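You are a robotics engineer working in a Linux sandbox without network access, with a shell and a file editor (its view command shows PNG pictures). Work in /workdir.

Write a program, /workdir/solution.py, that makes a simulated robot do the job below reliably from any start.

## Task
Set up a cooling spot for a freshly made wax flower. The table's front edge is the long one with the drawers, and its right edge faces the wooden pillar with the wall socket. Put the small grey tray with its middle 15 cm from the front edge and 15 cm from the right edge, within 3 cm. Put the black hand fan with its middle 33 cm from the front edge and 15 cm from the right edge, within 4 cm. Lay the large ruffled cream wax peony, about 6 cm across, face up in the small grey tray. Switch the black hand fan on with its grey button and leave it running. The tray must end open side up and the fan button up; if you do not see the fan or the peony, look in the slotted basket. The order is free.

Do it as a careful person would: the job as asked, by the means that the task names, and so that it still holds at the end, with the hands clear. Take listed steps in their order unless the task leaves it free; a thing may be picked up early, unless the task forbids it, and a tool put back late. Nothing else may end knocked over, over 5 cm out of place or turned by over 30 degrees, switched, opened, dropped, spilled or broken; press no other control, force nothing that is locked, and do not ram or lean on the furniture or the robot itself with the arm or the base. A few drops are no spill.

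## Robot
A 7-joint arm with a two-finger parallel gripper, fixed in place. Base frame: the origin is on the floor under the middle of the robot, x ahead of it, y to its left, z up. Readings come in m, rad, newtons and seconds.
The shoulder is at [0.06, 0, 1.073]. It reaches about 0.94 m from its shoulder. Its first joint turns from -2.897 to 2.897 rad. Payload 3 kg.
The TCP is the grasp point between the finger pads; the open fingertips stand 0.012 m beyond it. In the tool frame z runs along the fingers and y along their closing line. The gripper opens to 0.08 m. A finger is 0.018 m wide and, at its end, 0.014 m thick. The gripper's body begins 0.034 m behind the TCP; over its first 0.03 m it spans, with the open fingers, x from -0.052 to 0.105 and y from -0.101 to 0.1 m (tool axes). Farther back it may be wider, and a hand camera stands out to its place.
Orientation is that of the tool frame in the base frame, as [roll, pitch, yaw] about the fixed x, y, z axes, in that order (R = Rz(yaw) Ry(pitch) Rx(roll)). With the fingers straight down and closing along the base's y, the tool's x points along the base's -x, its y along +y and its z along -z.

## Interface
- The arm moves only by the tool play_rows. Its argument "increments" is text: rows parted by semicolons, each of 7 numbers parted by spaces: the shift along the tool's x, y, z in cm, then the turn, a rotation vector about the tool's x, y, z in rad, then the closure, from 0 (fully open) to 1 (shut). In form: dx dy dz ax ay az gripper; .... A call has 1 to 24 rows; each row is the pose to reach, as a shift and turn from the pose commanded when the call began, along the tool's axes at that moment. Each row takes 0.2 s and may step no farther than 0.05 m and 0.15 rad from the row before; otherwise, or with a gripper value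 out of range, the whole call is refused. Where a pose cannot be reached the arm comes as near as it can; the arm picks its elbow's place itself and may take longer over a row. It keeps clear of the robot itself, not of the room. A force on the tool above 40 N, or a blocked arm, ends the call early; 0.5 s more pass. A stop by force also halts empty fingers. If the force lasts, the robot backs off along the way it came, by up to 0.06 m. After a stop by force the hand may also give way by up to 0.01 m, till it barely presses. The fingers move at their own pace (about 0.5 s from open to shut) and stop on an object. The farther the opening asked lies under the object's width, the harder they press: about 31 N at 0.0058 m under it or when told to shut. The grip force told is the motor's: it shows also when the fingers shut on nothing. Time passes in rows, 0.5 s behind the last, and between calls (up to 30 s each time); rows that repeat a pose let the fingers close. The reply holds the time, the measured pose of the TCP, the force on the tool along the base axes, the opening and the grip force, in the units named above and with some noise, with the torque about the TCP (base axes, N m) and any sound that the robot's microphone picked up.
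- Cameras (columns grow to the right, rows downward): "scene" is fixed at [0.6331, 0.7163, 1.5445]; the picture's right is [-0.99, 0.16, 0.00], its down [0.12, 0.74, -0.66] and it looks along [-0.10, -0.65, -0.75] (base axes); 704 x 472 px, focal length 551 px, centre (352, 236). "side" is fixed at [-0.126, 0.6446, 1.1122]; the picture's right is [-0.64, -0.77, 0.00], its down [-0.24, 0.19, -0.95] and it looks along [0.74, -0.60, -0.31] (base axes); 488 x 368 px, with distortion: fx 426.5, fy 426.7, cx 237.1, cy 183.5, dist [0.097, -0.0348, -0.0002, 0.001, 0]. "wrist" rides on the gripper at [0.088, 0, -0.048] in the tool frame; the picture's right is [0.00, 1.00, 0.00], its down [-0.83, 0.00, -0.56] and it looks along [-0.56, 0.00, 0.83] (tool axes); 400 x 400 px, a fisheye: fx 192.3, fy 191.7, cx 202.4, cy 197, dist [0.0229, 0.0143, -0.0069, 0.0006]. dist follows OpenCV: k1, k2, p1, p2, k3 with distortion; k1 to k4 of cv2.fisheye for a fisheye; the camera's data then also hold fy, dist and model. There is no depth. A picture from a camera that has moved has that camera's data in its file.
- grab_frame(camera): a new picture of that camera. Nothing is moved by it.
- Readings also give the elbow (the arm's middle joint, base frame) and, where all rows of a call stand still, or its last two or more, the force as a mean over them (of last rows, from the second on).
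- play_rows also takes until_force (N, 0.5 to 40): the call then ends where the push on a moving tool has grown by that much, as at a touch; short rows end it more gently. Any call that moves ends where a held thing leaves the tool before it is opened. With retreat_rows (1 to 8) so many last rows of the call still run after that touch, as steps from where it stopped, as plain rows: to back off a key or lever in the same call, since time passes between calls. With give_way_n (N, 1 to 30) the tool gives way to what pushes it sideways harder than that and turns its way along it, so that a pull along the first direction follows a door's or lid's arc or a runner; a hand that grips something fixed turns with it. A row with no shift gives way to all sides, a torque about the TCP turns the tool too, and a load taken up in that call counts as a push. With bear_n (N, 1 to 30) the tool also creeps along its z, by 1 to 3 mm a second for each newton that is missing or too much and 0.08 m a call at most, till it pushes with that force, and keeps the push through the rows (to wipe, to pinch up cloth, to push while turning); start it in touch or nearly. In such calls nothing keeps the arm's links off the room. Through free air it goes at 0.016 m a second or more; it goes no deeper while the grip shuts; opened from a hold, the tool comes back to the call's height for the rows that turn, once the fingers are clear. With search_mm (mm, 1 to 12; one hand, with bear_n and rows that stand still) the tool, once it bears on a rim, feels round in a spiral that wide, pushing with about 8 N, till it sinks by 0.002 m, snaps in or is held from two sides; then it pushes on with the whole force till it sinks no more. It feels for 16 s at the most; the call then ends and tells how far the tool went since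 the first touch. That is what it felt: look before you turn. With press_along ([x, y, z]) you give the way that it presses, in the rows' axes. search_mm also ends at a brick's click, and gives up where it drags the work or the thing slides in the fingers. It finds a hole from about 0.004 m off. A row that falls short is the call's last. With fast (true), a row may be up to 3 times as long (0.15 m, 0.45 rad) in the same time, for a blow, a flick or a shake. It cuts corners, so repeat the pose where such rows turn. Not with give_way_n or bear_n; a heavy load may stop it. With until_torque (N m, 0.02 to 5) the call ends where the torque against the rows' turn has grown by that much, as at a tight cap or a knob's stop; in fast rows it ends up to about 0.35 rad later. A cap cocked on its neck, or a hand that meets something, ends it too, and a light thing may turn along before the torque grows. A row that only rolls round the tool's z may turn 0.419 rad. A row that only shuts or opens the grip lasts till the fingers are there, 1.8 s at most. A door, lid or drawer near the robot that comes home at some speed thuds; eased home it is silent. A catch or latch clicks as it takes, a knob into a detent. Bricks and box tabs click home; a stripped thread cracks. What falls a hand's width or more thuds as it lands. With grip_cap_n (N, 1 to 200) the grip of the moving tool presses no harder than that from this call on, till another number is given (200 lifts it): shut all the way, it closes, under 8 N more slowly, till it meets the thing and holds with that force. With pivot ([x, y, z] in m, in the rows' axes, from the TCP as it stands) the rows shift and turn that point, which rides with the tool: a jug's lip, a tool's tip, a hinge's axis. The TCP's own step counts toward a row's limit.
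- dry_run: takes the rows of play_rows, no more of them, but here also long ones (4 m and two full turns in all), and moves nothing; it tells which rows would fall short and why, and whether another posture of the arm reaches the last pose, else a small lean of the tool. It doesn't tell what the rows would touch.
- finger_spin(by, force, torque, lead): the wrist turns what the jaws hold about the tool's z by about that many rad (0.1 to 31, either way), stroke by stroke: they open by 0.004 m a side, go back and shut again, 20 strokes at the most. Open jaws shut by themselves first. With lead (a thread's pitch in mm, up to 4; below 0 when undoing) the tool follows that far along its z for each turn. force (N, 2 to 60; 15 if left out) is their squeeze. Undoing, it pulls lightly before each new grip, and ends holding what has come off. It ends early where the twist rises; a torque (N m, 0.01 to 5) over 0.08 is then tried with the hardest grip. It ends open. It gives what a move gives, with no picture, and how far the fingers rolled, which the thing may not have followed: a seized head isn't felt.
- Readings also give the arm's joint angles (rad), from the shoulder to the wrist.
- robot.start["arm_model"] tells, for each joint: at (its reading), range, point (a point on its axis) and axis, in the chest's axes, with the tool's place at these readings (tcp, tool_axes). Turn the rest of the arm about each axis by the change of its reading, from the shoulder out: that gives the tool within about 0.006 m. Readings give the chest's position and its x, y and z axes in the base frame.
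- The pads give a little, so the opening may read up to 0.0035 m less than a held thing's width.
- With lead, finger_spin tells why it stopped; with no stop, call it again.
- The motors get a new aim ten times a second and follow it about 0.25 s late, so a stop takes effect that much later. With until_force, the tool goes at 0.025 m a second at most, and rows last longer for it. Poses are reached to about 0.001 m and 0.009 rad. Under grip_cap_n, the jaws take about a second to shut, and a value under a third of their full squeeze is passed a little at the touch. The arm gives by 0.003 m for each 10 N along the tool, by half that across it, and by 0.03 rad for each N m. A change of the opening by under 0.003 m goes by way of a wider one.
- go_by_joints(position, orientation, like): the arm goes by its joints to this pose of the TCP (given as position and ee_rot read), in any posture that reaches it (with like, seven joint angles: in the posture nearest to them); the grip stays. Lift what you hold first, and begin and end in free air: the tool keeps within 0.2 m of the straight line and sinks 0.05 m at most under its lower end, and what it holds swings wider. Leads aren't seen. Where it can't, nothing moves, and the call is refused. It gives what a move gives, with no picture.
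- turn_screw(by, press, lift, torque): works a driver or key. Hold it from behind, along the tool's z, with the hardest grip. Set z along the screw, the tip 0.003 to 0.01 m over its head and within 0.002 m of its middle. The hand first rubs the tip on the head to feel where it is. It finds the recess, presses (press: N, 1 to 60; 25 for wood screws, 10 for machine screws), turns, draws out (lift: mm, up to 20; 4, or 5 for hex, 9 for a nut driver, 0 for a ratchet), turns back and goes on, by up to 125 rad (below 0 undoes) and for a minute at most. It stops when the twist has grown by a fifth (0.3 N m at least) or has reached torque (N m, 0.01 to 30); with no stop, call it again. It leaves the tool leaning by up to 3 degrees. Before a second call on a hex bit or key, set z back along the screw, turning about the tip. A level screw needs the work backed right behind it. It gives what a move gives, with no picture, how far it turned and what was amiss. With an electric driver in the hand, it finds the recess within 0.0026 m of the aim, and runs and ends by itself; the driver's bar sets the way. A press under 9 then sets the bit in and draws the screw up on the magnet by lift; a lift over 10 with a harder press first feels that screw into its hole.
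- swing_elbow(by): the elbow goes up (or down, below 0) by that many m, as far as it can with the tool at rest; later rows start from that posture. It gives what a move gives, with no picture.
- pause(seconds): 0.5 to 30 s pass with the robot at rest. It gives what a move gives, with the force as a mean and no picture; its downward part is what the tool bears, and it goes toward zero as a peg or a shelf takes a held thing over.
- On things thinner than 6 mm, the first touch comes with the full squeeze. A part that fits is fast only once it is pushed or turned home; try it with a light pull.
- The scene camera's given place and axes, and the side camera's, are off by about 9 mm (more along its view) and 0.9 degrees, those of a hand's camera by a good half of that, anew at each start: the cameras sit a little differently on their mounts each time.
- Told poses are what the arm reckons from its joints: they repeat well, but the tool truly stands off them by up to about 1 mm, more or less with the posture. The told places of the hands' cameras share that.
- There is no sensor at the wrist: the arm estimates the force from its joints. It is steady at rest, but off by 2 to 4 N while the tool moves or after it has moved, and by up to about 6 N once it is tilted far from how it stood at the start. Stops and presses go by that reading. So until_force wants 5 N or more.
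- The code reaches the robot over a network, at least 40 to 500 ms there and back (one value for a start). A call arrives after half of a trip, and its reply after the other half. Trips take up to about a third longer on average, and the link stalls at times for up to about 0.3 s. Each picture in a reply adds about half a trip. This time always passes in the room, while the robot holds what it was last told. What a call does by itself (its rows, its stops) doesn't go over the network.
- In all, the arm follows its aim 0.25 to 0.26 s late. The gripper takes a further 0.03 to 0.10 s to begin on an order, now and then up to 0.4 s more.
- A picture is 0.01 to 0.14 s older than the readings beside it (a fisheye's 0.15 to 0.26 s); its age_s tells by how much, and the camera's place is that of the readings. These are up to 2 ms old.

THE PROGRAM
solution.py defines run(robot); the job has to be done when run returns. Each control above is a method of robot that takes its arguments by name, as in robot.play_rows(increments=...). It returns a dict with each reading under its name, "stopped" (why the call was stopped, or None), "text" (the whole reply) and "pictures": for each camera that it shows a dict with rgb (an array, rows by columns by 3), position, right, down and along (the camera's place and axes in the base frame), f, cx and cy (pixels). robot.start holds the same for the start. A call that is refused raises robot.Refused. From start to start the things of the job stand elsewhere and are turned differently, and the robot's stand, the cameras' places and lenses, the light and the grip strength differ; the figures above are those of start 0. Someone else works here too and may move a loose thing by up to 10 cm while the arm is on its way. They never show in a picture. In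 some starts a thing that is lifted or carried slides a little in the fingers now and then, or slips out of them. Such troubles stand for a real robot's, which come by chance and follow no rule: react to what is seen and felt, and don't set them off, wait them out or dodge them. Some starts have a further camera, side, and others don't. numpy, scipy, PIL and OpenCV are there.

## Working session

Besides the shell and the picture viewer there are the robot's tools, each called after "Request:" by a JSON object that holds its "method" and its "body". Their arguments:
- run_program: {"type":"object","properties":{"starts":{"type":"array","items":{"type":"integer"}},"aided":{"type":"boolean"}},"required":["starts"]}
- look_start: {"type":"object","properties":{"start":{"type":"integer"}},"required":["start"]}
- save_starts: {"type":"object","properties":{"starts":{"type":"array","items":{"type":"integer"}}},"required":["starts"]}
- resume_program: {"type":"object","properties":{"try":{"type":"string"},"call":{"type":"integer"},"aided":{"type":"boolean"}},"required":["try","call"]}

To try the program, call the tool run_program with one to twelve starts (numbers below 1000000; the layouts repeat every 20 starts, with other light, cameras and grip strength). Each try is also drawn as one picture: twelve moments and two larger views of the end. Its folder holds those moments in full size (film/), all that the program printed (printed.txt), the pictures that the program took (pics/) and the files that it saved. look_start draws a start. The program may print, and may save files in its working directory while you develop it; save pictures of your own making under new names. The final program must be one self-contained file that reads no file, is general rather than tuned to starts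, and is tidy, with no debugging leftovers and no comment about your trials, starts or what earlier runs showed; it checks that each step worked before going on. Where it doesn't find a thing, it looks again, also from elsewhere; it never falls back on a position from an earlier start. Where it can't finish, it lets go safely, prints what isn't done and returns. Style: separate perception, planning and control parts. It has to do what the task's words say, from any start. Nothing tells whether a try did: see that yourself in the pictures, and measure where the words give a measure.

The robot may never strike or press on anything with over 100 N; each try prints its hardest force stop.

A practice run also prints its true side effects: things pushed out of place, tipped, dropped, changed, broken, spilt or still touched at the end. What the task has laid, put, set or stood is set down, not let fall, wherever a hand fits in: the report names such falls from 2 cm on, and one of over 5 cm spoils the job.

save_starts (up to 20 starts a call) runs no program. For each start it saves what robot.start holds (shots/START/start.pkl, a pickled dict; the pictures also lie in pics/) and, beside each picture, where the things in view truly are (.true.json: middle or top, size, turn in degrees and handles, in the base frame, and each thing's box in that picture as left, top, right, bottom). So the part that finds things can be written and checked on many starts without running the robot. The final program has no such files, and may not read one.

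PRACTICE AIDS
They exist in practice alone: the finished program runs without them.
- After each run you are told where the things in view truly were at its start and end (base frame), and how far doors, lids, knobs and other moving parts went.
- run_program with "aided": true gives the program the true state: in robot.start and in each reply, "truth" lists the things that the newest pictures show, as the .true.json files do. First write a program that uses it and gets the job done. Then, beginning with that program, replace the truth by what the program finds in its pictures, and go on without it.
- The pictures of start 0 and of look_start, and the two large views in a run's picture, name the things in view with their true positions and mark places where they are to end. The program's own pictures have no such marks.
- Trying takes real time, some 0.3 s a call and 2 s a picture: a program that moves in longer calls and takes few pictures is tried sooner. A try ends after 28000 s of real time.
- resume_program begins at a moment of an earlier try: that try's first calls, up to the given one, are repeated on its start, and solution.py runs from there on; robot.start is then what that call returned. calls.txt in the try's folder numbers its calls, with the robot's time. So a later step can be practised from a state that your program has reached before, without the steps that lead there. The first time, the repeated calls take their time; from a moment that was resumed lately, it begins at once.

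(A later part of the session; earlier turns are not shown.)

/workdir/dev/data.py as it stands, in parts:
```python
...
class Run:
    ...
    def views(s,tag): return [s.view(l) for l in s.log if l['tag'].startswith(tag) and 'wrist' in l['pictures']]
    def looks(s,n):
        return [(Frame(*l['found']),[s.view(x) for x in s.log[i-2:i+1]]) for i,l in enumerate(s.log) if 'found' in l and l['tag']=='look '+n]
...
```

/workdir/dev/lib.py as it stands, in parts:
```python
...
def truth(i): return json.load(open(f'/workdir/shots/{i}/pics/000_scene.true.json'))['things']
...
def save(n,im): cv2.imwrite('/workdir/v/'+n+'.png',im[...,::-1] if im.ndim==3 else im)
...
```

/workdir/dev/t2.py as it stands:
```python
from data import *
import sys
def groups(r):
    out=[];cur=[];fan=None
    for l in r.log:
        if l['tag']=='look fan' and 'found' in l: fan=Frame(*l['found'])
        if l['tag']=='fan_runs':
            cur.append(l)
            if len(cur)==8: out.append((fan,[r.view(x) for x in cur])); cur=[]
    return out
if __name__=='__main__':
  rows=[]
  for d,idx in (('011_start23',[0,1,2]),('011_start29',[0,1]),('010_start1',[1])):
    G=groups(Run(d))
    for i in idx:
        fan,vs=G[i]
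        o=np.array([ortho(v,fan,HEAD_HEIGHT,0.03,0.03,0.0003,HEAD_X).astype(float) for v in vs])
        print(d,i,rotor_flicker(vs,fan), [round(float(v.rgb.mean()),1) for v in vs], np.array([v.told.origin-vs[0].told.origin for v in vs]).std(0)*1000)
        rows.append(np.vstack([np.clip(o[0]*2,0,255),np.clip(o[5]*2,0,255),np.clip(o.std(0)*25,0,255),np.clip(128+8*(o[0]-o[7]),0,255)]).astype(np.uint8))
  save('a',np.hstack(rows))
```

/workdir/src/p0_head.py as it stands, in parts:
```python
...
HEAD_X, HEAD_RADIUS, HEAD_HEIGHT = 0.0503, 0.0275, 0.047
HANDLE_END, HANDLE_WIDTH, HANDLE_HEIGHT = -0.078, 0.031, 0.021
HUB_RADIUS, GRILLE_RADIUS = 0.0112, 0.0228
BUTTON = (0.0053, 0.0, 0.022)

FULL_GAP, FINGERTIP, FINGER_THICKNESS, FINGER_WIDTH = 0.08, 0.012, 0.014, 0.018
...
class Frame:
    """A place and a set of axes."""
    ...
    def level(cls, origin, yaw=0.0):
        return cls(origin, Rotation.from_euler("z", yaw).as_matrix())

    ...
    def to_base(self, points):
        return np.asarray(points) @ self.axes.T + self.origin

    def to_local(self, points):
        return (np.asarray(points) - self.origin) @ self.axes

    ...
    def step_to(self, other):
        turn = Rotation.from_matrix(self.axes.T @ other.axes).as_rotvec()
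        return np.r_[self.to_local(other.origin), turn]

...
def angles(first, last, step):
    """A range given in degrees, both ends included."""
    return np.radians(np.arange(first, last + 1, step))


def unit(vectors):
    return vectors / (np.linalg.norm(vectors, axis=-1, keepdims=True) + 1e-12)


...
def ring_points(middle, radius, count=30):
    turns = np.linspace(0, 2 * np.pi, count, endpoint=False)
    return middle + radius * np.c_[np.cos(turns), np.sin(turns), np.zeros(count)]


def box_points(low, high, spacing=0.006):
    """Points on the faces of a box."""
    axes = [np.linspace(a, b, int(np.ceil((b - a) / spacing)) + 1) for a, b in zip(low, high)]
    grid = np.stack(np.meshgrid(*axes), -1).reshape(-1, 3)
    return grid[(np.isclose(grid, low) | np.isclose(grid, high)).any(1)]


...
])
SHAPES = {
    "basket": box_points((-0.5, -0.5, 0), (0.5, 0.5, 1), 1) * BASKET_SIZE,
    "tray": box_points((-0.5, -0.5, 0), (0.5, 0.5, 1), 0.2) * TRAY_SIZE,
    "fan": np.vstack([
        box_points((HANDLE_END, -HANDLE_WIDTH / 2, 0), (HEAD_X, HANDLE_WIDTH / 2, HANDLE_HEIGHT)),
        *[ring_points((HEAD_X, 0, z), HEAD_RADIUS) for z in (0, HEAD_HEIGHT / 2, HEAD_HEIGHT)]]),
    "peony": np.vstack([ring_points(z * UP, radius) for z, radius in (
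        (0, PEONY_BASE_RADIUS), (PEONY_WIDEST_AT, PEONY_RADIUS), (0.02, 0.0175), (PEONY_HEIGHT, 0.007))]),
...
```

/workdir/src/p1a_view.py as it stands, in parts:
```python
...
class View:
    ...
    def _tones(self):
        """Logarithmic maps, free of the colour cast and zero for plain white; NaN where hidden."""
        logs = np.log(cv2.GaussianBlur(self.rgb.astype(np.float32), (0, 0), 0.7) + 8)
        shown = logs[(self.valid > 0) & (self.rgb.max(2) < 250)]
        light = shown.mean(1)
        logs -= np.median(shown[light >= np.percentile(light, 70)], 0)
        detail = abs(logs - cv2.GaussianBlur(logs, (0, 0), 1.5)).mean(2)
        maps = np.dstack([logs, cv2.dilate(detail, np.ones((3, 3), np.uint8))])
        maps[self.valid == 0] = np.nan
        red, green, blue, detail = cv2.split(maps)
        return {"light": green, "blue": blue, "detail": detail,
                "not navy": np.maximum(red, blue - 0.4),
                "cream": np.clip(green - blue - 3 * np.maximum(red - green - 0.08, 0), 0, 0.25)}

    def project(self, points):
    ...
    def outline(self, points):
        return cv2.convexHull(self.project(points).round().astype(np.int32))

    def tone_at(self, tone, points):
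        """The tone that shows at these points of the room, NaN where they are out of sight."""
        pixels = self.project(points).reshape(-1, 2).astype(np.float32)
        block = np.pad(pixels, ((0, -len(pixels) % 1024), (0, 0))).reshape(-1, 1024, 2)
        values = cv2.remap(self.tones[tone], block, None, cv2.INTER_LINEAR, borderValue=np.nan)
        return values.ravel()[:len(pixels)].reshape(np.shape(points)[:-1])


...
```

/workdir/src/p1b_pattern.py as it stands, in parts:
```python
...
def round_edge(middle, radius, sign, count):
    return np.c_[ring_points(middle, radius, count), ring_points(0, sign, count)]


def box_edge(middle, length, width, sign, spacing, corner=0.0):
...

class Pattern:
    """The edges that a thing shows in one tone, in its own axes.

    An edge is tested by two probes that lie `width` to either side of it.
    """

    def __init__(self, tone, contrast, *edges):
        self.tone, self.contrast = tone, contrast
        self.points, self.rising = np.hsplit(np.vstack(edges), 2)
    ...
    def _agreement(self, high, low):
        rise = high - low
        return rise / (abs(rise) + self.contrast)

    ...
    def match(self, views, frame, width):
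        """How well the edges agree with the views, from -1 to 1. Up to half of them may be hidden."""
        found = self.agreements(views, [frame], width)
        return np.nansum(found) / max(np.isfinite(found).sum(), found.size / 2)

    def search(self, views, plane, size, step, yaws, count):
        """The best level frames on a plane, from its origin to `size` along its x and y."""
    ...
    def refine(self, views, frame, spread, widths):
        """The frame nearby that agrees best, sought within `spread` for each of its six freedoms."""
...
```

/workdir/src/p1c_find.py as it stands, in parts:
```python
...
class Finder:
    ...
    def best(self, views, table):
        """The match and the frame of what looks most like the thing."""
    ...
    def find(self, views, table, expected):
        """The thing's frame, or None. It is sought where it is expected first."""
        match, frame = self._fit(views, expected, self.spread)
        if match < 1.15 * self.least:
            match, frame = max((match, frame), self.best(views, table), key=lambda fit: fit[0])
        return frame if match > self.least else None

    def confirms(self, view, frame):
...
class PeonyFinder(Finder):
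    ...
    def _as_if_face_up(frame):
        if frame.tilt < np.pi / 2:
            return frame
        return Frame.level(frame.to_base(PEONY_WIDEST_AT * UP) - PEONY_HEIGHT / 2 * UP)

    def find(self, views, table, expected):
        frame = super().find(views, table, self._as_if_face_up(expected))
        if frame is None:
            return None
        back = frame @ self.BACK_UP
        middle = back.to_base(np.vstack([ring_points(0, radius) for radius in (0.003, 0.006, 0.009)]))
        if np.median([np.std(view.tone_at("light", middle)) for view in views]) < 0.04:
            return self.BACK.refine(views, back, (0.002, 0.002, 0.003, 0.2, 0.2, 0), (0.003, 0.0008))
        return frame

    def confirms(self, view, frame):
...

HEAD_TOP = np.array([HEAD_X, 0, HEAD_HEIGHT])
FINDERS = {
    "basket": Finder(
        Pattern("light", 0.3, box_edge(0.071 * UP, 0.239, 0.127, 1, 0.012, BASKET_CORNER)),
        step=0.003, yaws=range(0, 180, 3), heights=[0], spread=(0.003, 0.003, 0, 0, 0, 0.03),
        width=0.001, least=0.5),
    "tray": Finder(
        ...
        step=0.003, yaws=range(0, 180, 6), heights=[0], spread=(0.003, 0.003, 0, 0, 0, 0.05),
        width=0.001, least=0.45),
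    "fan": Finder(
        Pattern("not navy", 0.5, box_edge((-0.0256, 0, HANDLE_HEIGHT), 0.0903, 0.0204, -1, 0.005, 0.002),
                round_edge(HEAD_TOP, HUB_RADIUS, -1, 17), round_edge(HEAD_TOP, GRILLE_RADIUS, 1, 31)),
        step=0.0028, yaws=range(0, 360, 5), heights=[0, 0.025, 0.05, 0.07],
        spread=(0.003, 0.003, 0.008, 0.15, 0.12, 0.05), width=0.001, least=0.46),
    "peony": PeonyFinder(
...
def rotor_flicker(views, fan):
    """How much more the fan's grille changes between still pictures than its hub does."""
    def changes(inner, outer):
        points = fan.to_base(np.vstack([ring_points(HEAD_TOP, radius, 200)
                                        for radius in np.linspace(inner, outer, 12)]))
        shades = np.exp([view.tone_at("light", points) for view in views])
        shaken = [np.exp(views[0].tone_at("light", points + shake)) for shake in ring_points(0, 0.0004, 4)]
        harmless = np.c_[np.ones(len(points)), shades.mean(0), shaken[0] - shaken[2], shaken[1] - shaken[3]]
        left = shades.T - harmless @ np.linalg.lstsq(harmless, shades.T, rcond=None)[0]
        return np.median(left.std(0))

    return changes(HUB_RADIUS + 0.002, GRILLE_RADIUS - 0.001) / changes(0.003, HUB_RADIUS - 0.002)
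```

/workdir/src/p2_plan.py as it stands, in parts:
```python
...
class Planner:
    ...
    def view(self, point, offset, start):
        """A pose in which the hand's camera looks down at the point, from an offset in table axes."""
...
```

View /workdir/v/a.png

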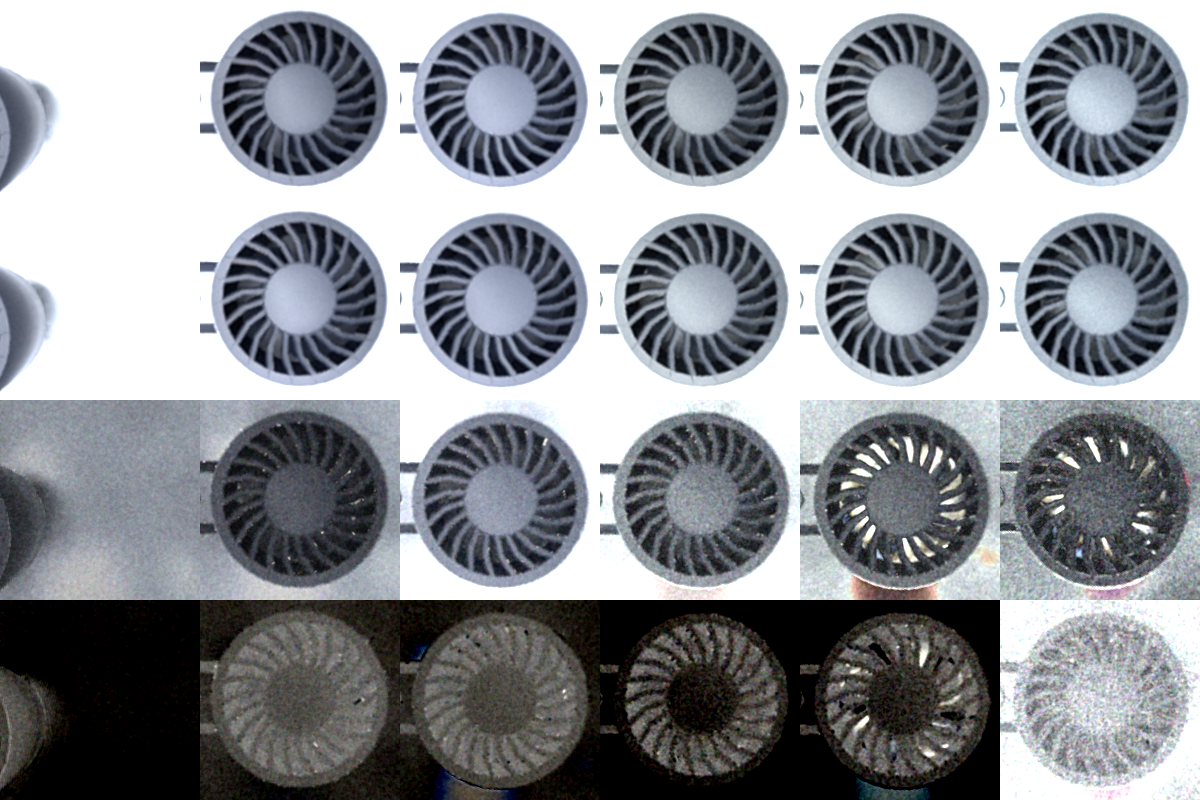

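```bash
cd /workdir/dev; cat > t3.py <<'E'
from t2 import *
def res(views,fan,inner,outer):
    points = fan.to_base(np.vstack([ring_points(HEAD_TOP, radius, 200) for radius in np.linspace(inner, outer, 12)]))
    shades = np.exp([view.tone_at("light", points) for view in views])
    shaken = [np.exp(views[0].tone_at("light", points + shake)) for shake in ring_points(0, 0.0004, 4)]
    m=shades.mean(0)
    harmless = np.c_[np.ones(len(points)), m, m*m, sum(shaken), shaken[0] - shaken[2], shaken[1] - shaken[3]]
    harmless = np.c_[np.ones(len(points)), m, shaken[0] - shaken[2], shaken[1] - shaken[3]]
    left = shades.T - harmless @ np.linalg.lstsq(harmless, shades.T, rcond=None)[0]
    return left.std(1), left.std(0), m
for d in ['010_start1']+['011_start%d'%i for i in (22,23,29,30,31)]:
    for i,(fan,vs) in enumerate(groups(Run(d))):
        g,g0,m=res(vs,fan,HUB_RADIUS + 0.002, GRILLE_RADIUS - 0.001); h,h0,mh=res(vs,fan,0.003, HUB_RADIUS - 0.002)
        print(d,i,'old %.2f'%rotor_flicker(vs,fan),'p90 ratio %.2f'%(np.percentile(g,90)/np.percentile(h,90)),'p90/p25 %.2f'%(np.percentile(g,90)/np.percentile(g,25)),'p90/hub %.4f'%(np.percentile(g,90)/mh.mean()),'p95/hub %.4f'%(np.percentile(g,95)/mh.mean()),'excess %.4f'%((np.percentile(g,90)-np.percentile(h,90))/mh.mean()), 'rms excess %.4f'%(np.sqrt(max(0,np.median(g0)**2-np.median(h0)**2))/mh.mean()))
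E
python3 t3.py
```

```text
010_start1 0 old 1.08 p90 ratio 1.10 p90/p25 1.73 p90/hub 0.0123 p95/hub 0.0135 excess 0.0011 rms excess 0.0035
010_start1 1 old 3.05 p90 ratio 3.84 p90/p25 4.84 p90/hub 0.0430 p95/hub 0.0701 excess 0.0318 rms excess 0.0249
010_start1 2 old 2.90 p90 ratio 3.88 p90/p25 5.10 p90/hub 0.0465 p95/hub 0.0672 excess 0.0345 rms excess 0.0254
011_start22 0 old 1.43 p90 ratio 1.38 p90/p25 1.91 p90/hub 0.0067 p95/hub 0.0080 excess 0.0018 rms excess 0.0038
011_start22 1 old 1.19 p90 ratio 1.34 p90/p25 1.92 p90/hub 0.0066 p95/hub 0.0076 excess 0.0017 rms excess 0.0025
011_start22 2 old 1.23 p90 ratio 1.39 p90/p25 1.94 p90/hub 0.0071 p95/hub 0.0083 excess 0.0020 rms excess 0.0028
011_start22 3 old 1.21 p90 ratio 1.29 p90/p25 1.86 p90/hub 0.0063 p95/hub 0.0072 excess 0.0014 rms excess 0.0025
011_start22 4 old 1.17 p90 ratio 1.23 p90/p25 1.83 p90/hub 0.0059 p95/hub 0.0065 excess 0.0011 rms excess 0.0021
011_start22 5 old 1.37 p90 ratio 1.42 p90/p25 1.89 p90/hub 0.0066 p95/hub 0.0075 excess 0.0020 rms excess 0.0034
011_start23 0 old 1.10 p90 ratio 1.05 p90/p25 1.69 p90/hub 0.0025 p95/hub 0.0027 excess 0.0001 rms excess 0.0008
011_start23 1 old 1.71 p90 ratio 1.59 p90/p25 2.21 p90/hub 0.0079 p95/hub 0.0102 excess 0.0029 rms excess 0.0052
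011_start23 2 old 1.81 p90 ratio 1.81 p90/p25 2.33 p90/hub 0.0081 p95/hub 0.0108 excess 0.0036 rms excess 0.0051
011_start23 3 old 1.82 p90 ratio 2.10 p90/p25 2.50 p90/hub 0.0096 p95/hub 0.0123 excess 0.0050 rms excess 0.0053
011_start29 0 old 1.23 p90 ratio 1.25 p90/p25 1.88 p90/hub 0.0095 p95/hub 0.0115 excess 0.0019 rms excess 0.0041
011_start29 1 old 6.24 p90 ratio 10.23 p90/p25 10.04 p90/hub 0.0702 p95/hub 0.0913 excess 0.0634 rms excess 0.0328
011_start29 2 old 6.55 p90 ratio 9.96 p90/p25 9.67 p90/hub 0.0731 p95/hub 0.0890 excess 0.0658 rms excess 0.0364
011_start30 0 old 1.48 p90 ratio 1.47 p90/p25 2.13 p90/hub 0.0072 p95/hub 0.0092 excess 0.0023 rms excess 0.0040
011_start30 1 old 9.12 p90 ratio 15.62 p90/p25 10.21 p90/hub 0.0751 p95/hub 0.0881 excess 0.0702 rms excess 0.0338
011_start30 2 old 9.51 p90 ratio 14.54 p90/p25 11.66 p90/hub 0.0728 p95/hub 0.0890 excess 0.0678 rms excess 0.0362
011_start31 0 old 1.25 p90 ratio 1.22 p90/p25 1.84 p90/hub 0.0130 p95/hub 0.0151 excess 0.0023 rms excess 0.0060
011_start31 1 old 5.51 p90 ratio 7.45 p90/p25 8.59 p90/hub 0.0789 p95/hub 0.0997 excess 0.0683 rms excess 0.0434
011_start31 2 old 5.71 p90 ratio 7.91 p90/p25 8.59 p90/hub 0.0836 p95/hub 0.1001 excess 0.0730 rms excess 0.0446
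```

```bash
cd /workdir/dev; cat > t4.py <<'E'
from data import *
import sys,copy
def hide(v,name,frame):
    v=copy.copy(v); m=cv2.dilate(cv2.fillConvexPoly(np.zeros_like(v.valid),v.outline(frame.to_base(SHAPES[name])),1),np.ones((9,9),np.uint8))>0
    v.tones={k:np.where(m,np.float32(np.nan),t) for k,t in v.tones.items()}; return v
for d in sys.argv[1:]:
    r=Run(d); out=d
    for name in ('tray','fan','peony'):
        lk=r.looks(name); out+=' | '+name
        for f,vs in (lk[0],lk[-1]):
            F=FINDERS[name]; t=F.pattern.match(vs,f,1.5*F.width)
            m,g=F.best([hide(v,name,f) for v in vs],r.table)
            out+=' %.2f/%.2f@%s'%(t,m,(r.table.to_local(g.origin)[:2]*100).round().astype(int))
    print(out,flush=True)
E
(python3 t4.py 011_start22 011_start23 011_start29 009_start0 > /tmp/a.txt & python3 t4.py 011_start30 011_start31 010_start1 011_start26 > /tmp/b.txt; wait); cat /tmp/a.txt /tmp/b.txt
```

```text
011_start22 | tray 0.58/0.25@[-1 39] 0.58/0.27@[19 41] | fan 0.52/0.24@[46 12] 0.52/0.25@[49 19] | peony 0.34/0.24@[51 45] 0.40/0.11@[21 42]
011_start23 | tray 0.61/0.24@[20 41] 0.57/0.25@[19 41] | fan 0.57/0.24@[46 12] 0.57/0.30@[42 17] | peony 0.34/0.21@[51 33] 0.40/0.14@[21 41]
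011_start29 | tray 0.60/0.23@[ 0 38] 0.62/0.27@[35 33] | fan 0.58/0.29@[54 11] 0.57/0.25@[43 21] | peony 0.34/0.23@[51 32] 0.40/0.16@[48 41]
009_start0 | tray 0.61/0.23@[ 0 38] 0.64/0.30@[20 41] | fan 0.57/0.25@[46 11] 0.58/0.27@[43 22] | peony 0.34/0.22@[51 33] 0.39/0.18@[51 44]
011_start30 | tray 0.60/0.23@[ 0 37] 0.62/0.31@[20 41] | fan 0.55/0.25@[46 12] 0.54/0.22@[44 12] | peony 0.33/0.23@[51 40] 0.40/0.20@[51 45]
011_start31 | tray 0.61/0.21@[20 40] 0.64/0.26@[20 41] | fan 0.57/0.24@[55 11] 0.57/0.30@[41 19] | peony 0.33/0.22@[51 36] 0.40/0.14@[48 42]
010_start1 | tray 0.60/0.30@[19 41] 0.62/0.23@[34 33] | fan 0.56/0.19@[20  1] 0.56/0.23@[50  8] | peony 0.34/0.15@[21 40] 0.40/0.16@[55 46]
011_start26 | tray 0.60/0.23@[22 41] 0.60/0.27@[20 41] | fan 0.57/0.24@[46 12] 0.55/0.27@[54 12] | peony 0.34/0.28@[51 45] 0.36/0.11@[21 41]
```

```bash
cd /workdir/dev; cat > t1.py <<'E'
from data import *
r=Run('011_start26')
print([(t['name'],(r.table.to_local(t.get('centre',t.get('top')))*100).round(0).tolist()) for t in truth(6) if 'centre' in t and abs(r.table.to_local(t['centre'])[2])<0.1 and r.table.to_local(t['centre'])[1]<0.8])
L=[l for l in r.log if l['T']['fan']['tilt']==90]
vs=[r.view(l) for l in L[:20]]
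v=vs[12]
v2=r.looks('peony')[0][1][0]
def cr(v): return np.dstack([np.nan_to_num(v.tones['cream'])*1000]*3).astype(np.uint8)
save('a',cv2.resize(np.vstack([np.hstack([v.rgb[:330],cr(v)[:330]]),np.hstack([v2.rgb[:330],cr(v2)[:330]])]),None,fx=1.5,fy=1.5))
print(FINDERS['peony'].best(vs[12:15],r.table)[0],r.table.to_local(FINDERS['peony'].best(vs[12:15],r.table)[1].origin)*100)
E
python3 t1.py
```

```text
[('small weighing tray', [24.0, 30.0, 1.0]), ('black hand fan', [52.0, 18.0, 7.0]), ('large wax peony', [52.0, 7.0, 7.0]), ('black hand fan button', [52.0, 19.0, 7.0]), ('tare button', [17.0, 39.0, 2.0]), ('scale power button', [28.0, 40.0, 2.0]), ('drawer lock', [2.0, 37.0, -5.0]), ('seven-petal silicone mould', [35.0, 34.0, 1.0]), ('digital scale', [22.0, 49.0, 2.0])]
0.25333428382873535 [50.1 10.2  6.5]
```

View /workdir/v/a.png

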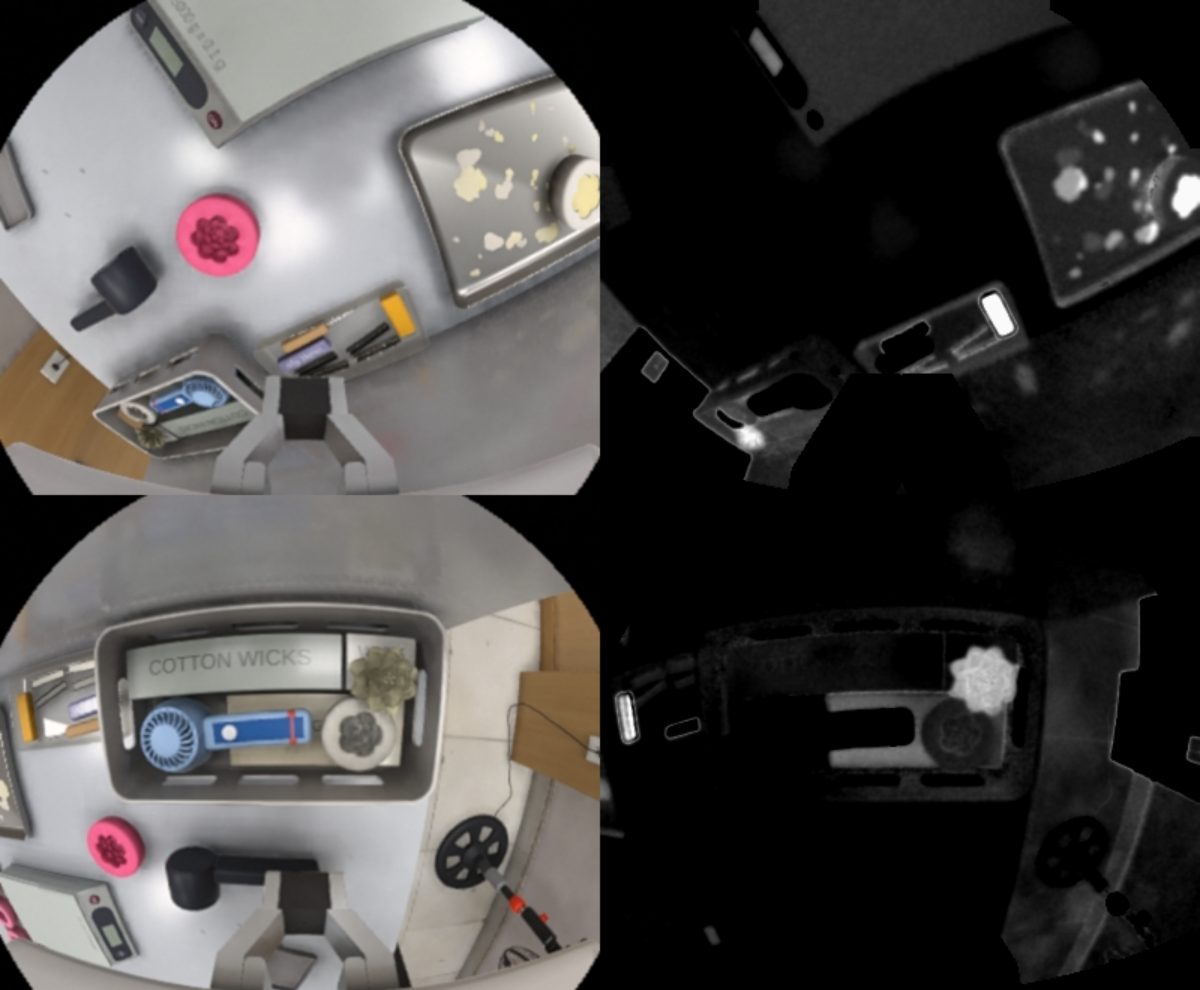

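```bash
cd /workdir; cp -r src /tmp/src_bak_011; python3 - <<'E'
import re
def sub(f,a,b):
    s=open(f).read(); assert s.count(a)==1,(f,a,s.count(a)); open(f,'w').write(s.replace(a,b))
f='src/p0_head.py'
sub(f,'''SHAPES = {''','''FAN_HANDLE = box_points((HANDLE_END, -HANDLE_WIDTH / 2, 0), (HEAD_X, HANDLE_WIDTH / 2, HANDLE_HEIGHT), 0.011)
FAN_HEAD = np.vstack([ring_points((HEAD_X, 0, z), HEAD_RADIUS) for z in (0, HEAD_HEIGHT / 2, HEAD_HEIGHT)])
SHAPES = {''')
sub(f,'''    "fan": np.vstack([
        box_points((HANDLE_END, -HANDLE_WIDTH / 2, 0), (HEAD_X, HANDLE_WIDTH / 2, HANDLE_HEIGHT)),
        *[ring_points((HEAD_X, 0, z), HEAD_RADIUS) for z in (0, HEAD_HEIGHT / 2, HEAD_HEIGHT)]]),
''','''    "fan": np.vstack([FAN_HANDLE, FAN_HEAD]),
''')
f='src/p1a_view.py'
sub(f,'''                "not navy": np.maximum(red, blue - 0.4),
''','''                "not navy": np.maximum(red, blue - 0.4),
                "black": np.nan_to_num(np.clip(-1.2 - 2 * np.maximum(red, blue), 0, 1), nan=0.5),
''')
f='src/p1c_find.py'
sub(f,'''        """The thing's frame, or None. It is sought where it is expected first."""
        match, frame = self._fit(views, expected, self.spread)
        if match < 1.15 * self.least:
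            match, frame = max((match, frame), self.best(views, table), key=lambda fit: fit[0])
        return frame if match > self.least else None
''','''        """The quality (over 1 if good enough) and frame of the best fit, tried first where expected."""
        match, frame = self._fit(views, expected, self.spread)
        if match < 1.25 * self.least:
            match, frame = max((match, frame), self.best(views, table), key=lambda fit: fit[0])
        return match / self.least, frame
''')
sub(f,'''        frame = super().find(views, table, self._as_if_face_up(expected))
        if frame is None:
            return None
        back''','''        quality, frame = super().find(views, table, self._as_if_face_up(expected))
        back''')
sub(f,'''            return self.BACK.refine(views, back, (0.002, 0.002, 0.003, 0.2, 0.2, 0), (0.003, 0.0008))
        return frame
''','''            frame = self.BACK.refine(views, back, (0.002, 0.002, 0.003, 0.2, 0.2, 0), (0.003, 0.0008))
        return quality, frame
''')
sub(f,'''HEAD_TOP = np.array([HEAD_X, 0, HEAD_HEIGHT])
FINDERS''','''class FanOutline(Pattern):
    """The fan as a black shape with one light panel. The pattern's edges only serve the search."""

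    PANEL = box_edge(PANEL_MIDDLE, *PANEL_SIZE, 1, 0.1)[:, :3]

    def agreements(self, views, frames, width):
        return np.array([[self._contrast(view, frame, width) for view in views] for frame in frames])

    def _contrast(self, view, frame, width):
        shape, black = np.zeros_like(view.valid), view.tones["black"]
        from_eye = frame.to_local(view.frame.origin) - PANEL_MIDDLE
        for part, is_black in ((FAN_HANDLE, 1), (self.PANEL, int(unit(from_eye)[2] < 0.5)), (FAN_HEAD, 1)):
            cv2.fillConvexPoly(shape, view.outline(frame.to_base(part)), is_black)
        band = 2 * int(width * view.focal[0] / np.linalg.norm(from_eye)) + 3
        around = cv2.dilate(shape, np.ones((band, band), np.uint8)) - shape
        return cv2.mean(black, shape)[0] - cv2.mean(black, around)[0]


class TumbledFinder(Finder):
    """Tries the fan turned every way about its head before each fit."""

    TURNS = [Frame(HEAD_MIDDLE, Rotation.from_euler("xy", turn).as_matrix()) @ Frame.level(-HEAD_MIDDLE)
             for turn in itertools.product(angles(0, 345, 15), angles(-48, 48, 12))]

    def _fit(self, views, frame, spread):
        frames = [frame @ turn for turn in self.TURNS]
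        scores = self.pattern.agreements(views, frames, self.step).sum(1)
        return super()._fit(views, frames[scores.argmax()], spread)

    def confirms(self, view, frame):
        return self.pattern.match([view], frame, self.step) > 0.5 * self.least


class FanFinder(Finder):
    """Goes by the fan's front where that shows, and otherwise by its outline."""

    TUMBLED = TumbledFinder(
        FanOutline("black", 0.5, round_edge(HEAD_MIDDLE, HEAD_RADIUS, -1, 20),
                   box_edge(PANEL_MIDDLE, 0.1, 0.026, -1, 0.012)),
        step=0.005, yaws=range(0, 360, 8), heights=[0, 0.025, 0.05, 0.07],
        spread=(0.005, 0.005, 0.008, 0.15, 0.1, 0.06), width=0.002, least=0.45)

    def find(self, views, table, expected):
        quality, frame = super().find(views, table, expected)
        if quality > 1.2:
            return quality, frame
        outline = self.TUMBLED.find(views, table, expected)
        match, refitted = self._fit(views, outline[1], self.spread)
        front = max((quality, frame), (match / self.least, refitted), key=lambda fit: fit[0])
        return front if front[0] > min(1, outline[0]) else outline

    def confirms(self, view, frame):
        return (self.TUMBLED if frame.tilt > 0.5 else super()).confirms(view, frame)


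FINDERS''')
sub(f,'box_edge((-0.0256, 0, HANDLE_HEIGHT), 0.0903, 0.0204, -1, 0.005, 0.002)','box_edge(PANEL_MIDDLE, *PANEL_SIZE, -1, 0.005, 0.002)')
sub(f,'width=0.001, least=0.5),','width=0.001, least=0.45),')
sub(f,'''0.05),
        width=0.001, least=0.45),
    "fan"''','''0.05),
        width=0.001, least=0.42),
    "fan"''')
sub(f,'least=0.46','least=0.4')
sub(f,'''    """How much more the fan's grille changes between still pictures than its hub does."""
    def changes(inner, outer):''','''    """How much more the fan's grille changes between still pictures than its hub, per the hub's shade."""
    def shade_and_change(inner, outer):''')
sub(f,'''        return np.median(left.std(0))

    return changes(HUB_RADIUS + 0.002, GRILLE_RADIUS - 0.001) / changes(0.003, HUB_RADIUS - 0.002)
''','''        return shades.mean(), np.percentile(left.std(1), 90)

    shade, noise = shade_and_change(0.003, HUB_RADIUS - 0.002)
    return (shade_and_change(HUB_RADIUS + 0.002, GRILLE_RADIUS - 0.001)[1] - noise) / shade
''')
f='src/p0_head.py'
sub(f,'''BUTTON = (0.0053, 0.0, 0.022)
''','''HEAD_MIDDLE, HEAD_TOP = np.array([[HEAD_X, 0, HEAD_HEIGHT / 2], [HEAD_X, 0, HEAD_HEIGHT]])
PANEL_MIDDLE, PANEL_SIZE = (-0.0256, 0.0, HANDLE_HEIGHT), (0.0903, 0.0204)
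BUTTON = (0.0053, 0.0, 0.022)
''')
E
cd dev; cat >> data.py <<'E'
def drawfan(v,f,s=2,half=110,col=(255,0,0)):
    im=cv2.resize(v.rgb,None,fx=s,fy=s,interpolation=cv2.INTER_CUBIC)
    for P in (FAN_HANDLE,FAN_HEAD,ring_points(HEAD_TOP,HUB_RADIUS)):
        cv2.polylines(im,[cv2.convexHull(((v.project(f.to_base(P))+.5)*s-.5).round().astype(np.int32))],True,col,1)
    c=np.clip(v.project(f.origin),half,400-half).astype(int)*s; h=half*s
    return im[c[1]-h:c[1]+h,c[0]-h:c[0]+h]
E
cat > t1.py <<'E'
from data import *
r=Run('011_start26')
L=[l for l in r.log if l['T']['fan']['tilt']==90]
vs=[r.view(l) for l in L[:15]]
ims=[]
for k in (0,3,6,12):
    t=time.time(); q,f=FINDERS['fan'].find(vs[k:k+3],r.table,r.table@Frame.level([0.39,0.15,0],1.3))
    print(q,f.to_base([0,0,0.0235])*1000,np.degrees([f.yaw,f.tilt]),time.time()-t)
    ims.append(drawfan(vs[k],f,half=90))
f,v=r.looks('fan')[0]
q,g=FanFinder.TUMBLED.find(v,r.table,r.table); print(q,f.step_to(g)*1000); ims.append(drawfan(v[0],g,half=90))
ims.append(cv2.resize(np.dstack([v[0].tones['black']*255]*3).astype(np.uint8),(360,360)))
save('a',np.vstack([np.hstack(ims[:3]),np.hstack(ims[3:])]))
E
python3 t1.py
```

```text
0.5209137664900885 [605.  289.2 794.3] [84.6 18.2] 8.417226552963257
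0.6952684455447727 [742.1 224.5 784.2] [-88.9   4.6] 7.343114614486694
0.2876935197633478 [381.9 147.4 809.7] [-27.3  28.6] 6.79334568977356
0.4643801516956753 [778.3 484.3 796. ] [104.1  13.4] 7.373795986175537
0.8454411417405286 [   23.9   -35.2    11.5 -2425.3 -1103.2  -835.9]
```

View /workdir/v/a.png

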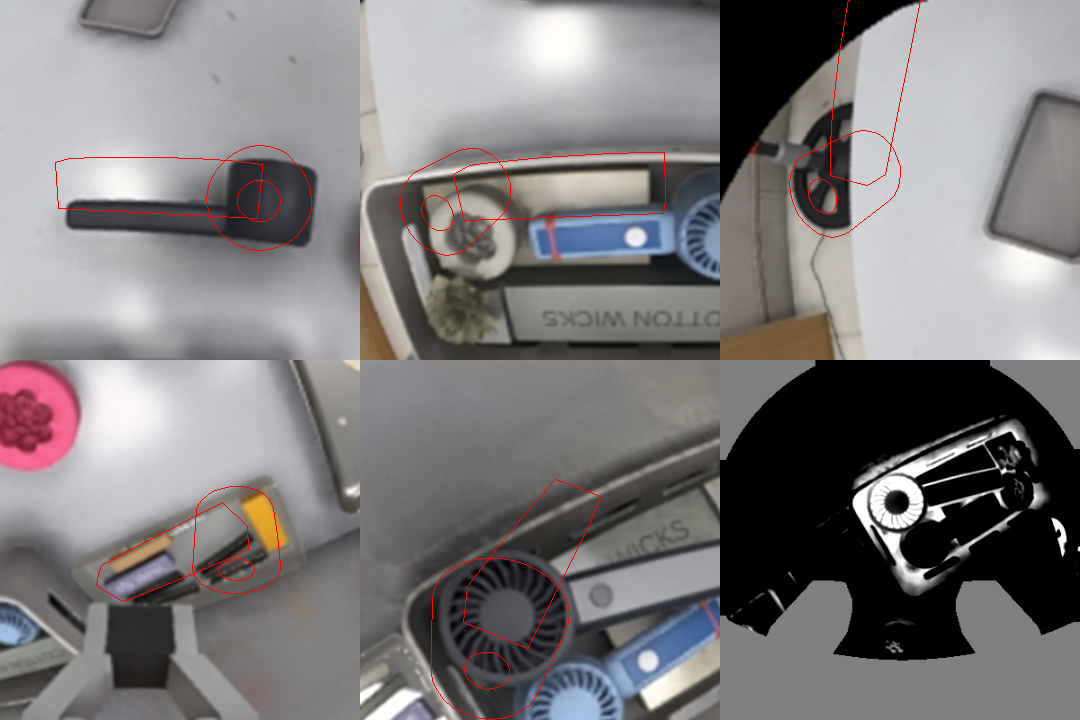

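```bash
cd /workdir; sed -i 's/"fan": Finder(/"fan": FanFinder(/' src/p1c_find.py; cd dev; cat > t1.py <<'E'
from data import *
np.set_printoptions(precision=2)
r=Run('011_start26')
L=[l for l in r.log if l['T']['fan']['tilt']==90]
vs=[r.view(l) for l in L[:15]]
ims=[]
for k in (0,3,6,12):
    t=time.time(); q,f=FINDERS['fan'].find(vs[k:k+3],r.table,r.table@Frame.level([0.39,0.15,0],1.3))
    print(q,f.to_base([0,0,0.0235])*1000,np.degrees([f.yaw,f.tilt]),time.time()-t)
    ims.append(drawfan(vs[k],f,half=90))
    print(np.percentile(vs[k].tone_at('light',f.to_base(box_points(HEAD_MIDDLE-.012,HEAD_MIDDLE+.012,.003))),[5,50,95]))
f,v=r.looks('fan')[0]
for d in (22,23,29,30,31):
    rr=Run('011_start%d'%d)
    print([[round(float(x.tone_at('light',f.to_base([HEAD_TOP]))[0]),2) for x in v] for f,v in (rr.looks('fan')[0],rr.looks('fan')[-1])])
for x in (vs[0],vs[6]): ims.append(cv2.resize(np.dstack([x.tones['black']*255]*3).astype(np.uint8),(360,360)))
save('a',np.vstack([np.hstack(ims[:3]),np.hstack(ims[3:])]))
E
python3 t1.py
```

```text
1.5117465842671198 [614.43 337.46 734.4 ] [92.49 83.81] 25.001962423324585
[-1.49 -1.2  -1.01]
1.3261692005856556 [610.75 296.44 776.98] [82.82 82.88] 24.801511764526367
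[-1.43 -1.2  -0.85]
1.3358587163458697 [625.8  298.34 777.37] [ 98.34 113.67] 24.380868434906006
[nan nan nan]
1.4875972031200657 [610.94 291.4  772.49] [85.81 90.48] 24.271966695785522
[-1.5  -1.2  -0.81]
[[-0.54, -0.7, -0.77], [-0.89, -1.18, -0.9]]
[[-0.65, -1.05, -0.81], [-0.78, -1.0, -0.84]]
[[-0.54, -0.95, -0.79], [-0.81, -0.95, -0.8]]
[[-0.58, -1.0, -0.85], [-0.73, -0.98, -1.01]]
[[-0.63, -1.01, -0.79], [-0.79, -0.98, -0.91]]
```

View /workdir/v/a.png

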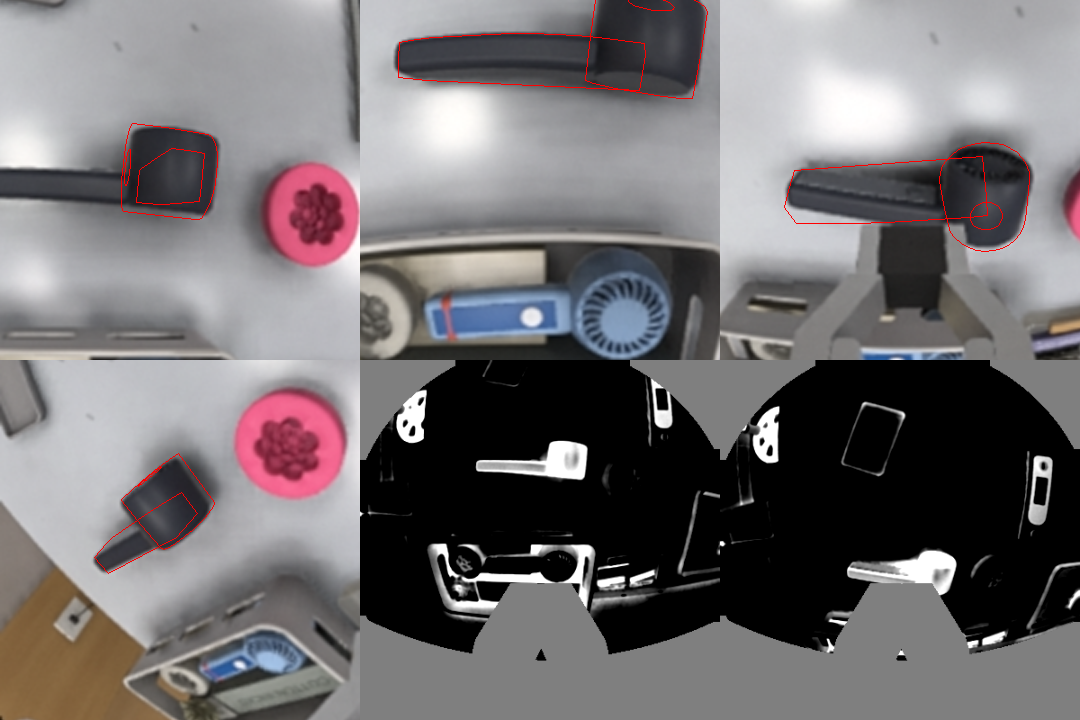

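```bash
cd /workdir/dev; cat > t1.py <<'E'
from data import *
np.set_printoptions(precision=2)
def logs_of(v,sg=0.7):
    logs = np.log(cv2.GaussianBlur(v.rgb.astype(np.float32), (0, 0), sg) + 8)
    shown = logs[(v.valid > 0) & (v.rgb.max(2) < 250)]; light = shown.mean(1)
    return logs - np.median(shown[light >= np.percentile(light, 70)], 0)
rows=[[],[],[]]
r=Run('011_start26'); L=[l for l in r.log if l['T']['fan']['tilt']==90]
items=[(r.table@Frame.level([0.38,0.19,0.03]),r.view(L[1]))]
for d in ('011_start22','011_start23','011_start30','011_start31','009_start1'):
    f,v=Run(d).looks('fan')[0]; items.append((f,v[1]))
for f,v in items:
    lg=logs_of(v); R,G,B=cv2.split(lg)
    c=np.clip(v.project(f.origin),100,300).astype(int); sl=np.s_[c[1]-100:c[1]+100,c[0]-100:c[0]+100]
    rows[0].append(v.rgb[sl]); rows[1].append(np.dstack([np.clip(128+600*(B-R),0,255)[sl]]*3).astype(np.uint8))
    blk=np.clip(np.minimum((-G-0.35)/0.3,(0.2-abs(B-R-0.14))/0.1),0,1)
    rows[2].append(np.dstack([255*blk[sl]]*3).astype(np.uint8))
    v.tones['x']=B-R
    print(v.tone_at('x',f.to_base([HEAD_TOP,HEAD_TOP+[0.025,0,0],HEAD_TOP+[0,0.017,0],[-0.03,0.013,0.02],[-0.03,0,0.02]])))
save('a',np.vstack([np.hstack(x) for x in rows]))
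E
python3 t1.py
```

```text
[-0.05  0.33 -0.05  0.04  0.02]
[ 0.14  0.1   0.1   0.18 -0.02]
[0.16 0.13 0.11 0.21 0.05]
[0.13 0.11 0.11 0.16 0.04]
[0.15 0.11 0.09 0.18 0.03]
[0.14 0.11 0.09 0.19 0.04]
```

View /workdir/v/a.png

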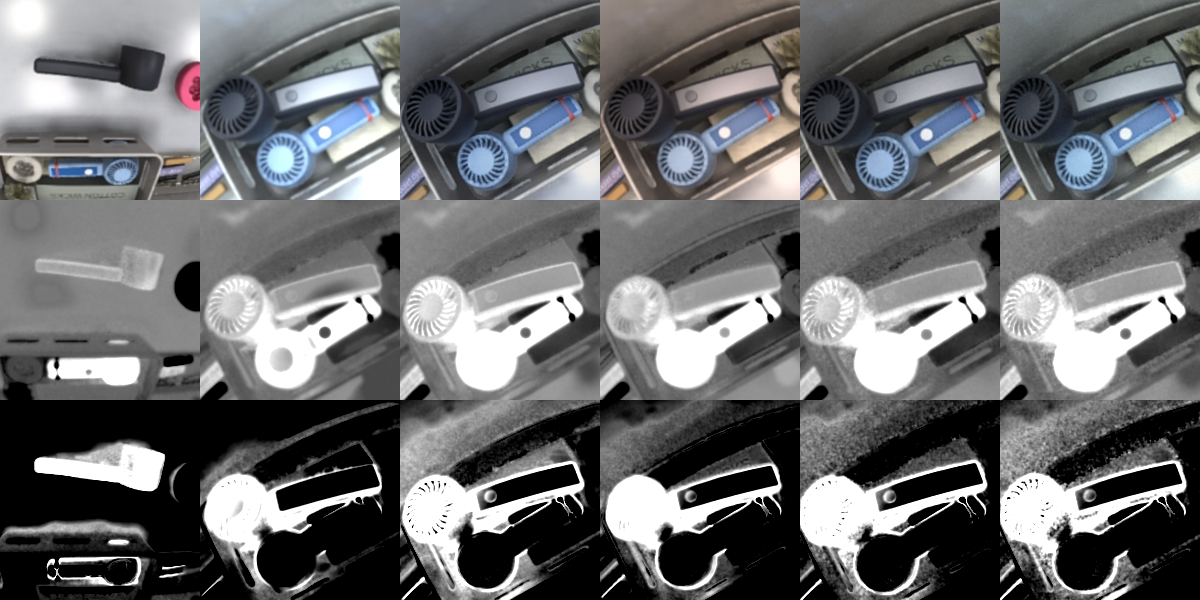

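```bash
cd /workdir; cat > /tmp/ed.py <<'E'
def sub(f,a,b):
    f='/workdir/src/'+f; s=open(f).read(); assert s.count(a)==1,(f,a,s.count(a)); open(f,'w').write(s.replace(a,b))
def between(f,a,b,new):
    f='/workdir/src/'+f; s=open(f).read(); assert s.count(a)==1,(f,a,s.count(a)); i=s.index(a); j=s.index(b,i+1); open(f,'w').write(s[:i]+new+s[j:])
E
cp /tmp/ed.py dev/ed.py; cd dev; python3 - <<'E'
from ed import *
sub('p1a_view.py','''                "black": np.nan_to_num(np.clip(-1.2 - 2 * np.maximum(red, blue), 0, 1), nan=0.5),
''','''                "slate": np.clip(-0.2 * green, 0, 0.2) + np.clip(0.22 - abs(blue - red - 0.22), -0.05, 0.12),
''')
between('p1c_find.py','class FanOutline','class TumbledFinder','')
between('p1c_find.py','        FanOutline(','    def find(','''        Outline("slate", 0.1,
                [round_edge(HEAD_MIDDLE, HEAD_RADIUS, -1, 20), box_edge(PANEL_MIDDLE, 0.1, 0.026, -1, 0.012)],
                [prism_ridges(ring_points((HEAD_X, 0, 0.001), 0.027, 16), (0, 0, 0.045)),
                 prism_ridges([(HANDLE_END, 0.0145, 0.001), (HANDLE_END, 0.0145, 0.019),
                               (HANDLE_END, -0.0145, 0.019), (HANDLE_END, -0.0145, 0.001)], (0.1, 0, 0))]),
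        step=0.005, yaws=range(0, 360, 8), heights=[0, 0.025, 0.05, 0.07],
        spread=(0.005, 0.005, 0.008, 0.15, 0.1, 0.06), width=0.002, least=0.11)

''')
between('p0_head.py','FAN_HANDLE =','SHAPES = {','')
sub('p0_head.py','''    "fan": np.vstack([FAN_HANDLE, FAN_HEAD]),
''','''    "fan": np.vstack([
        box_points((HANDLE_END, -HANDLE_WIDTH / 2, 0), (HEAD_X, HANDLE_WIDTH / 2, HANDLE_HEIGHT)),
        *[ring_points((HEAD_X, 0, z), HEAD_RADIUS) for z in (0, HEAD_HEIGHT / 2, HEAD_HEIGHT)]]),
''')
sub('p1b_pattern.py','class Pattern:','''def prism_ridges(corners, along, spacing=0.01):
    """Rows of a point on a prism's ridge and the normals of the two faces that meet there."""
    corners, along, rows = np.array(corners), np.array(along), []
    sides = np.roll(corners, -1, 0) - corners
    normals = unit(np.cross(sides, along))
    for corner, side, normal, last_normal in zip(corners, sides, normals, np.roll(normals, 1, 0)):
        for start, ridge, other in ((corner, side, -unit(along)), (corner + along, side, unit(along)),
                                    (corner, along, last_normal)):
            count = round(np.linalg.norm(ridge) / spacing)
            rows += [np.r_[start + (index + 0.5) / count * ridge, normal, other] for index in range(count)]
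    return np.array(rows)


class Pattern:''')
s=open('/workdir/src/p1b_pattern.py').read().rstrip()+'''


class Outline(Pattern):
    """A thing's outline, whichever way it lies: its ridges between a face that shows and a hidden one.

    The `edges` are a rough view from above and only serve the search.
    """

    def __init__(self, tone, contrast, edges, ridges):
        super().__init__(tone, contrast, *edges)
        self.ridges, *self.faces = np.hsplit(np.vstack(ridges), 3)
        self.directions = unit(np.cross(*self.faces))

    def _probes_from(self, eye, width):
        rays = unit(self.ridges - eye)
        first, second, end_on = (rays * [*self.faces, self.directions]).sum(-1, keepdims=True)
        outward = unit(self.faces[0] * abs(second) + self.faces[1] * abs(first))
        outward *= width * (first * second < 0) * np.sqrt(1 - end_on ** 2)
        return self.ridges - outward, self.ridges + outward

    def agreements(self, views, frames, width):
        found = []
        for view in views:
            points = [frame.to_base(self._probes_from(frame.to_local(view.frame.origin), width))
                      for frame in frames]
            found.append(self._agreement(*view.tone_at(self.tone, np.stack(points, 1))))
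        return np.hstack(found)

'''
open('/workdir/src/p1b_pattern.py','w').write(s)
s=open('data.py').read(); s=s[:s.index('def drawfan')]+'''def drawfan(v,f,s=2,half=110,col=(255,0,0)):
    im=cv2.resize(v.rgb,None,fx=s,fy=s,interpolation=cv2.INTER_CUBIC)
    P=FanFinder.TUMBLED.pattern; a,b=P._probes_from(f.to_local(v.frame.origin),1e-5); on=abs(a-b).sum(1)>0
    for pts,c in ((a[on],col),(ring_points(HEAD_TOP,HUB_RADIUS,12),(0,255,0))):
        for p in ((v.project(f.to_base(pts))+.5)*s-.5).round().astype(int): cv2.circle(im,tuple(p.tolist()),1,c,-1)
    c=np.clip(v.project(f.origin),half,400-half).astype(int)*s; h=half*s
    return im[c[1]-h:c[1]+h,c[0]-h:c[0]+h]
'''
open('data.py','w').write(s)
E
cat > t1.py <<'E'
from data import *
np.set_printoptions(precision=0)
r=Run('011_start26'); T=FanFinder.TUMBLED
L=[l for l in r.log if l['T']['fan']['tilt']==90]
vs=[r.view(l) for l in L[:15]]
ims=[]
for k in (0,3,6,12):
    t=time.time(); q,f=T.best(vs[k:k+3],r.table)
    print('%.3f'%q,f.to_base([0,0,0.0235])*1000,np.degrees([f.yaw,f.tilt]),time.time()-t)
    ims.append(drawfan(vs[k],f,half=90))
for d in ('011_start22','011_start23','011_start30','011_start31'):
    rr=Run(d); f,v=rr.looks('fan')[0]
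    q,g=T.best(v,rr.table); print('%.3f'%q,'%.3f'%T.pattern.match(v,f,0.003),f.step_to(g)*1000); ims.append(drawfan(v[0],g,half=90))
save('a',np.vstack([np.hstack(ims[:3]),np.hstack(ims[3:6])]))
E
python3 t1.py
```

```text
0.185 [611. 297. 780.] [85. 92.] 5.25687050819397
0.109 [623. 286. 791.] [81. 28.] 5.047550201416016
0.157 [611. 298. 779.] [85. 84.] 5.507534027099609
0.166 [610. 294. 777.] [85. 92.] 5.292224407196045
0.086 0.129 [   73.   -10.    74. -1872.   601.  1939.]
0.105 0.138 [   5.   15.   -2.  181. -107. -157.]
0.092 0.131 [   83.    26.    -6.  -560.   531. -2804.]
0.086 0.135 [   96.    32.     6.    56.   330. -2603.]
```

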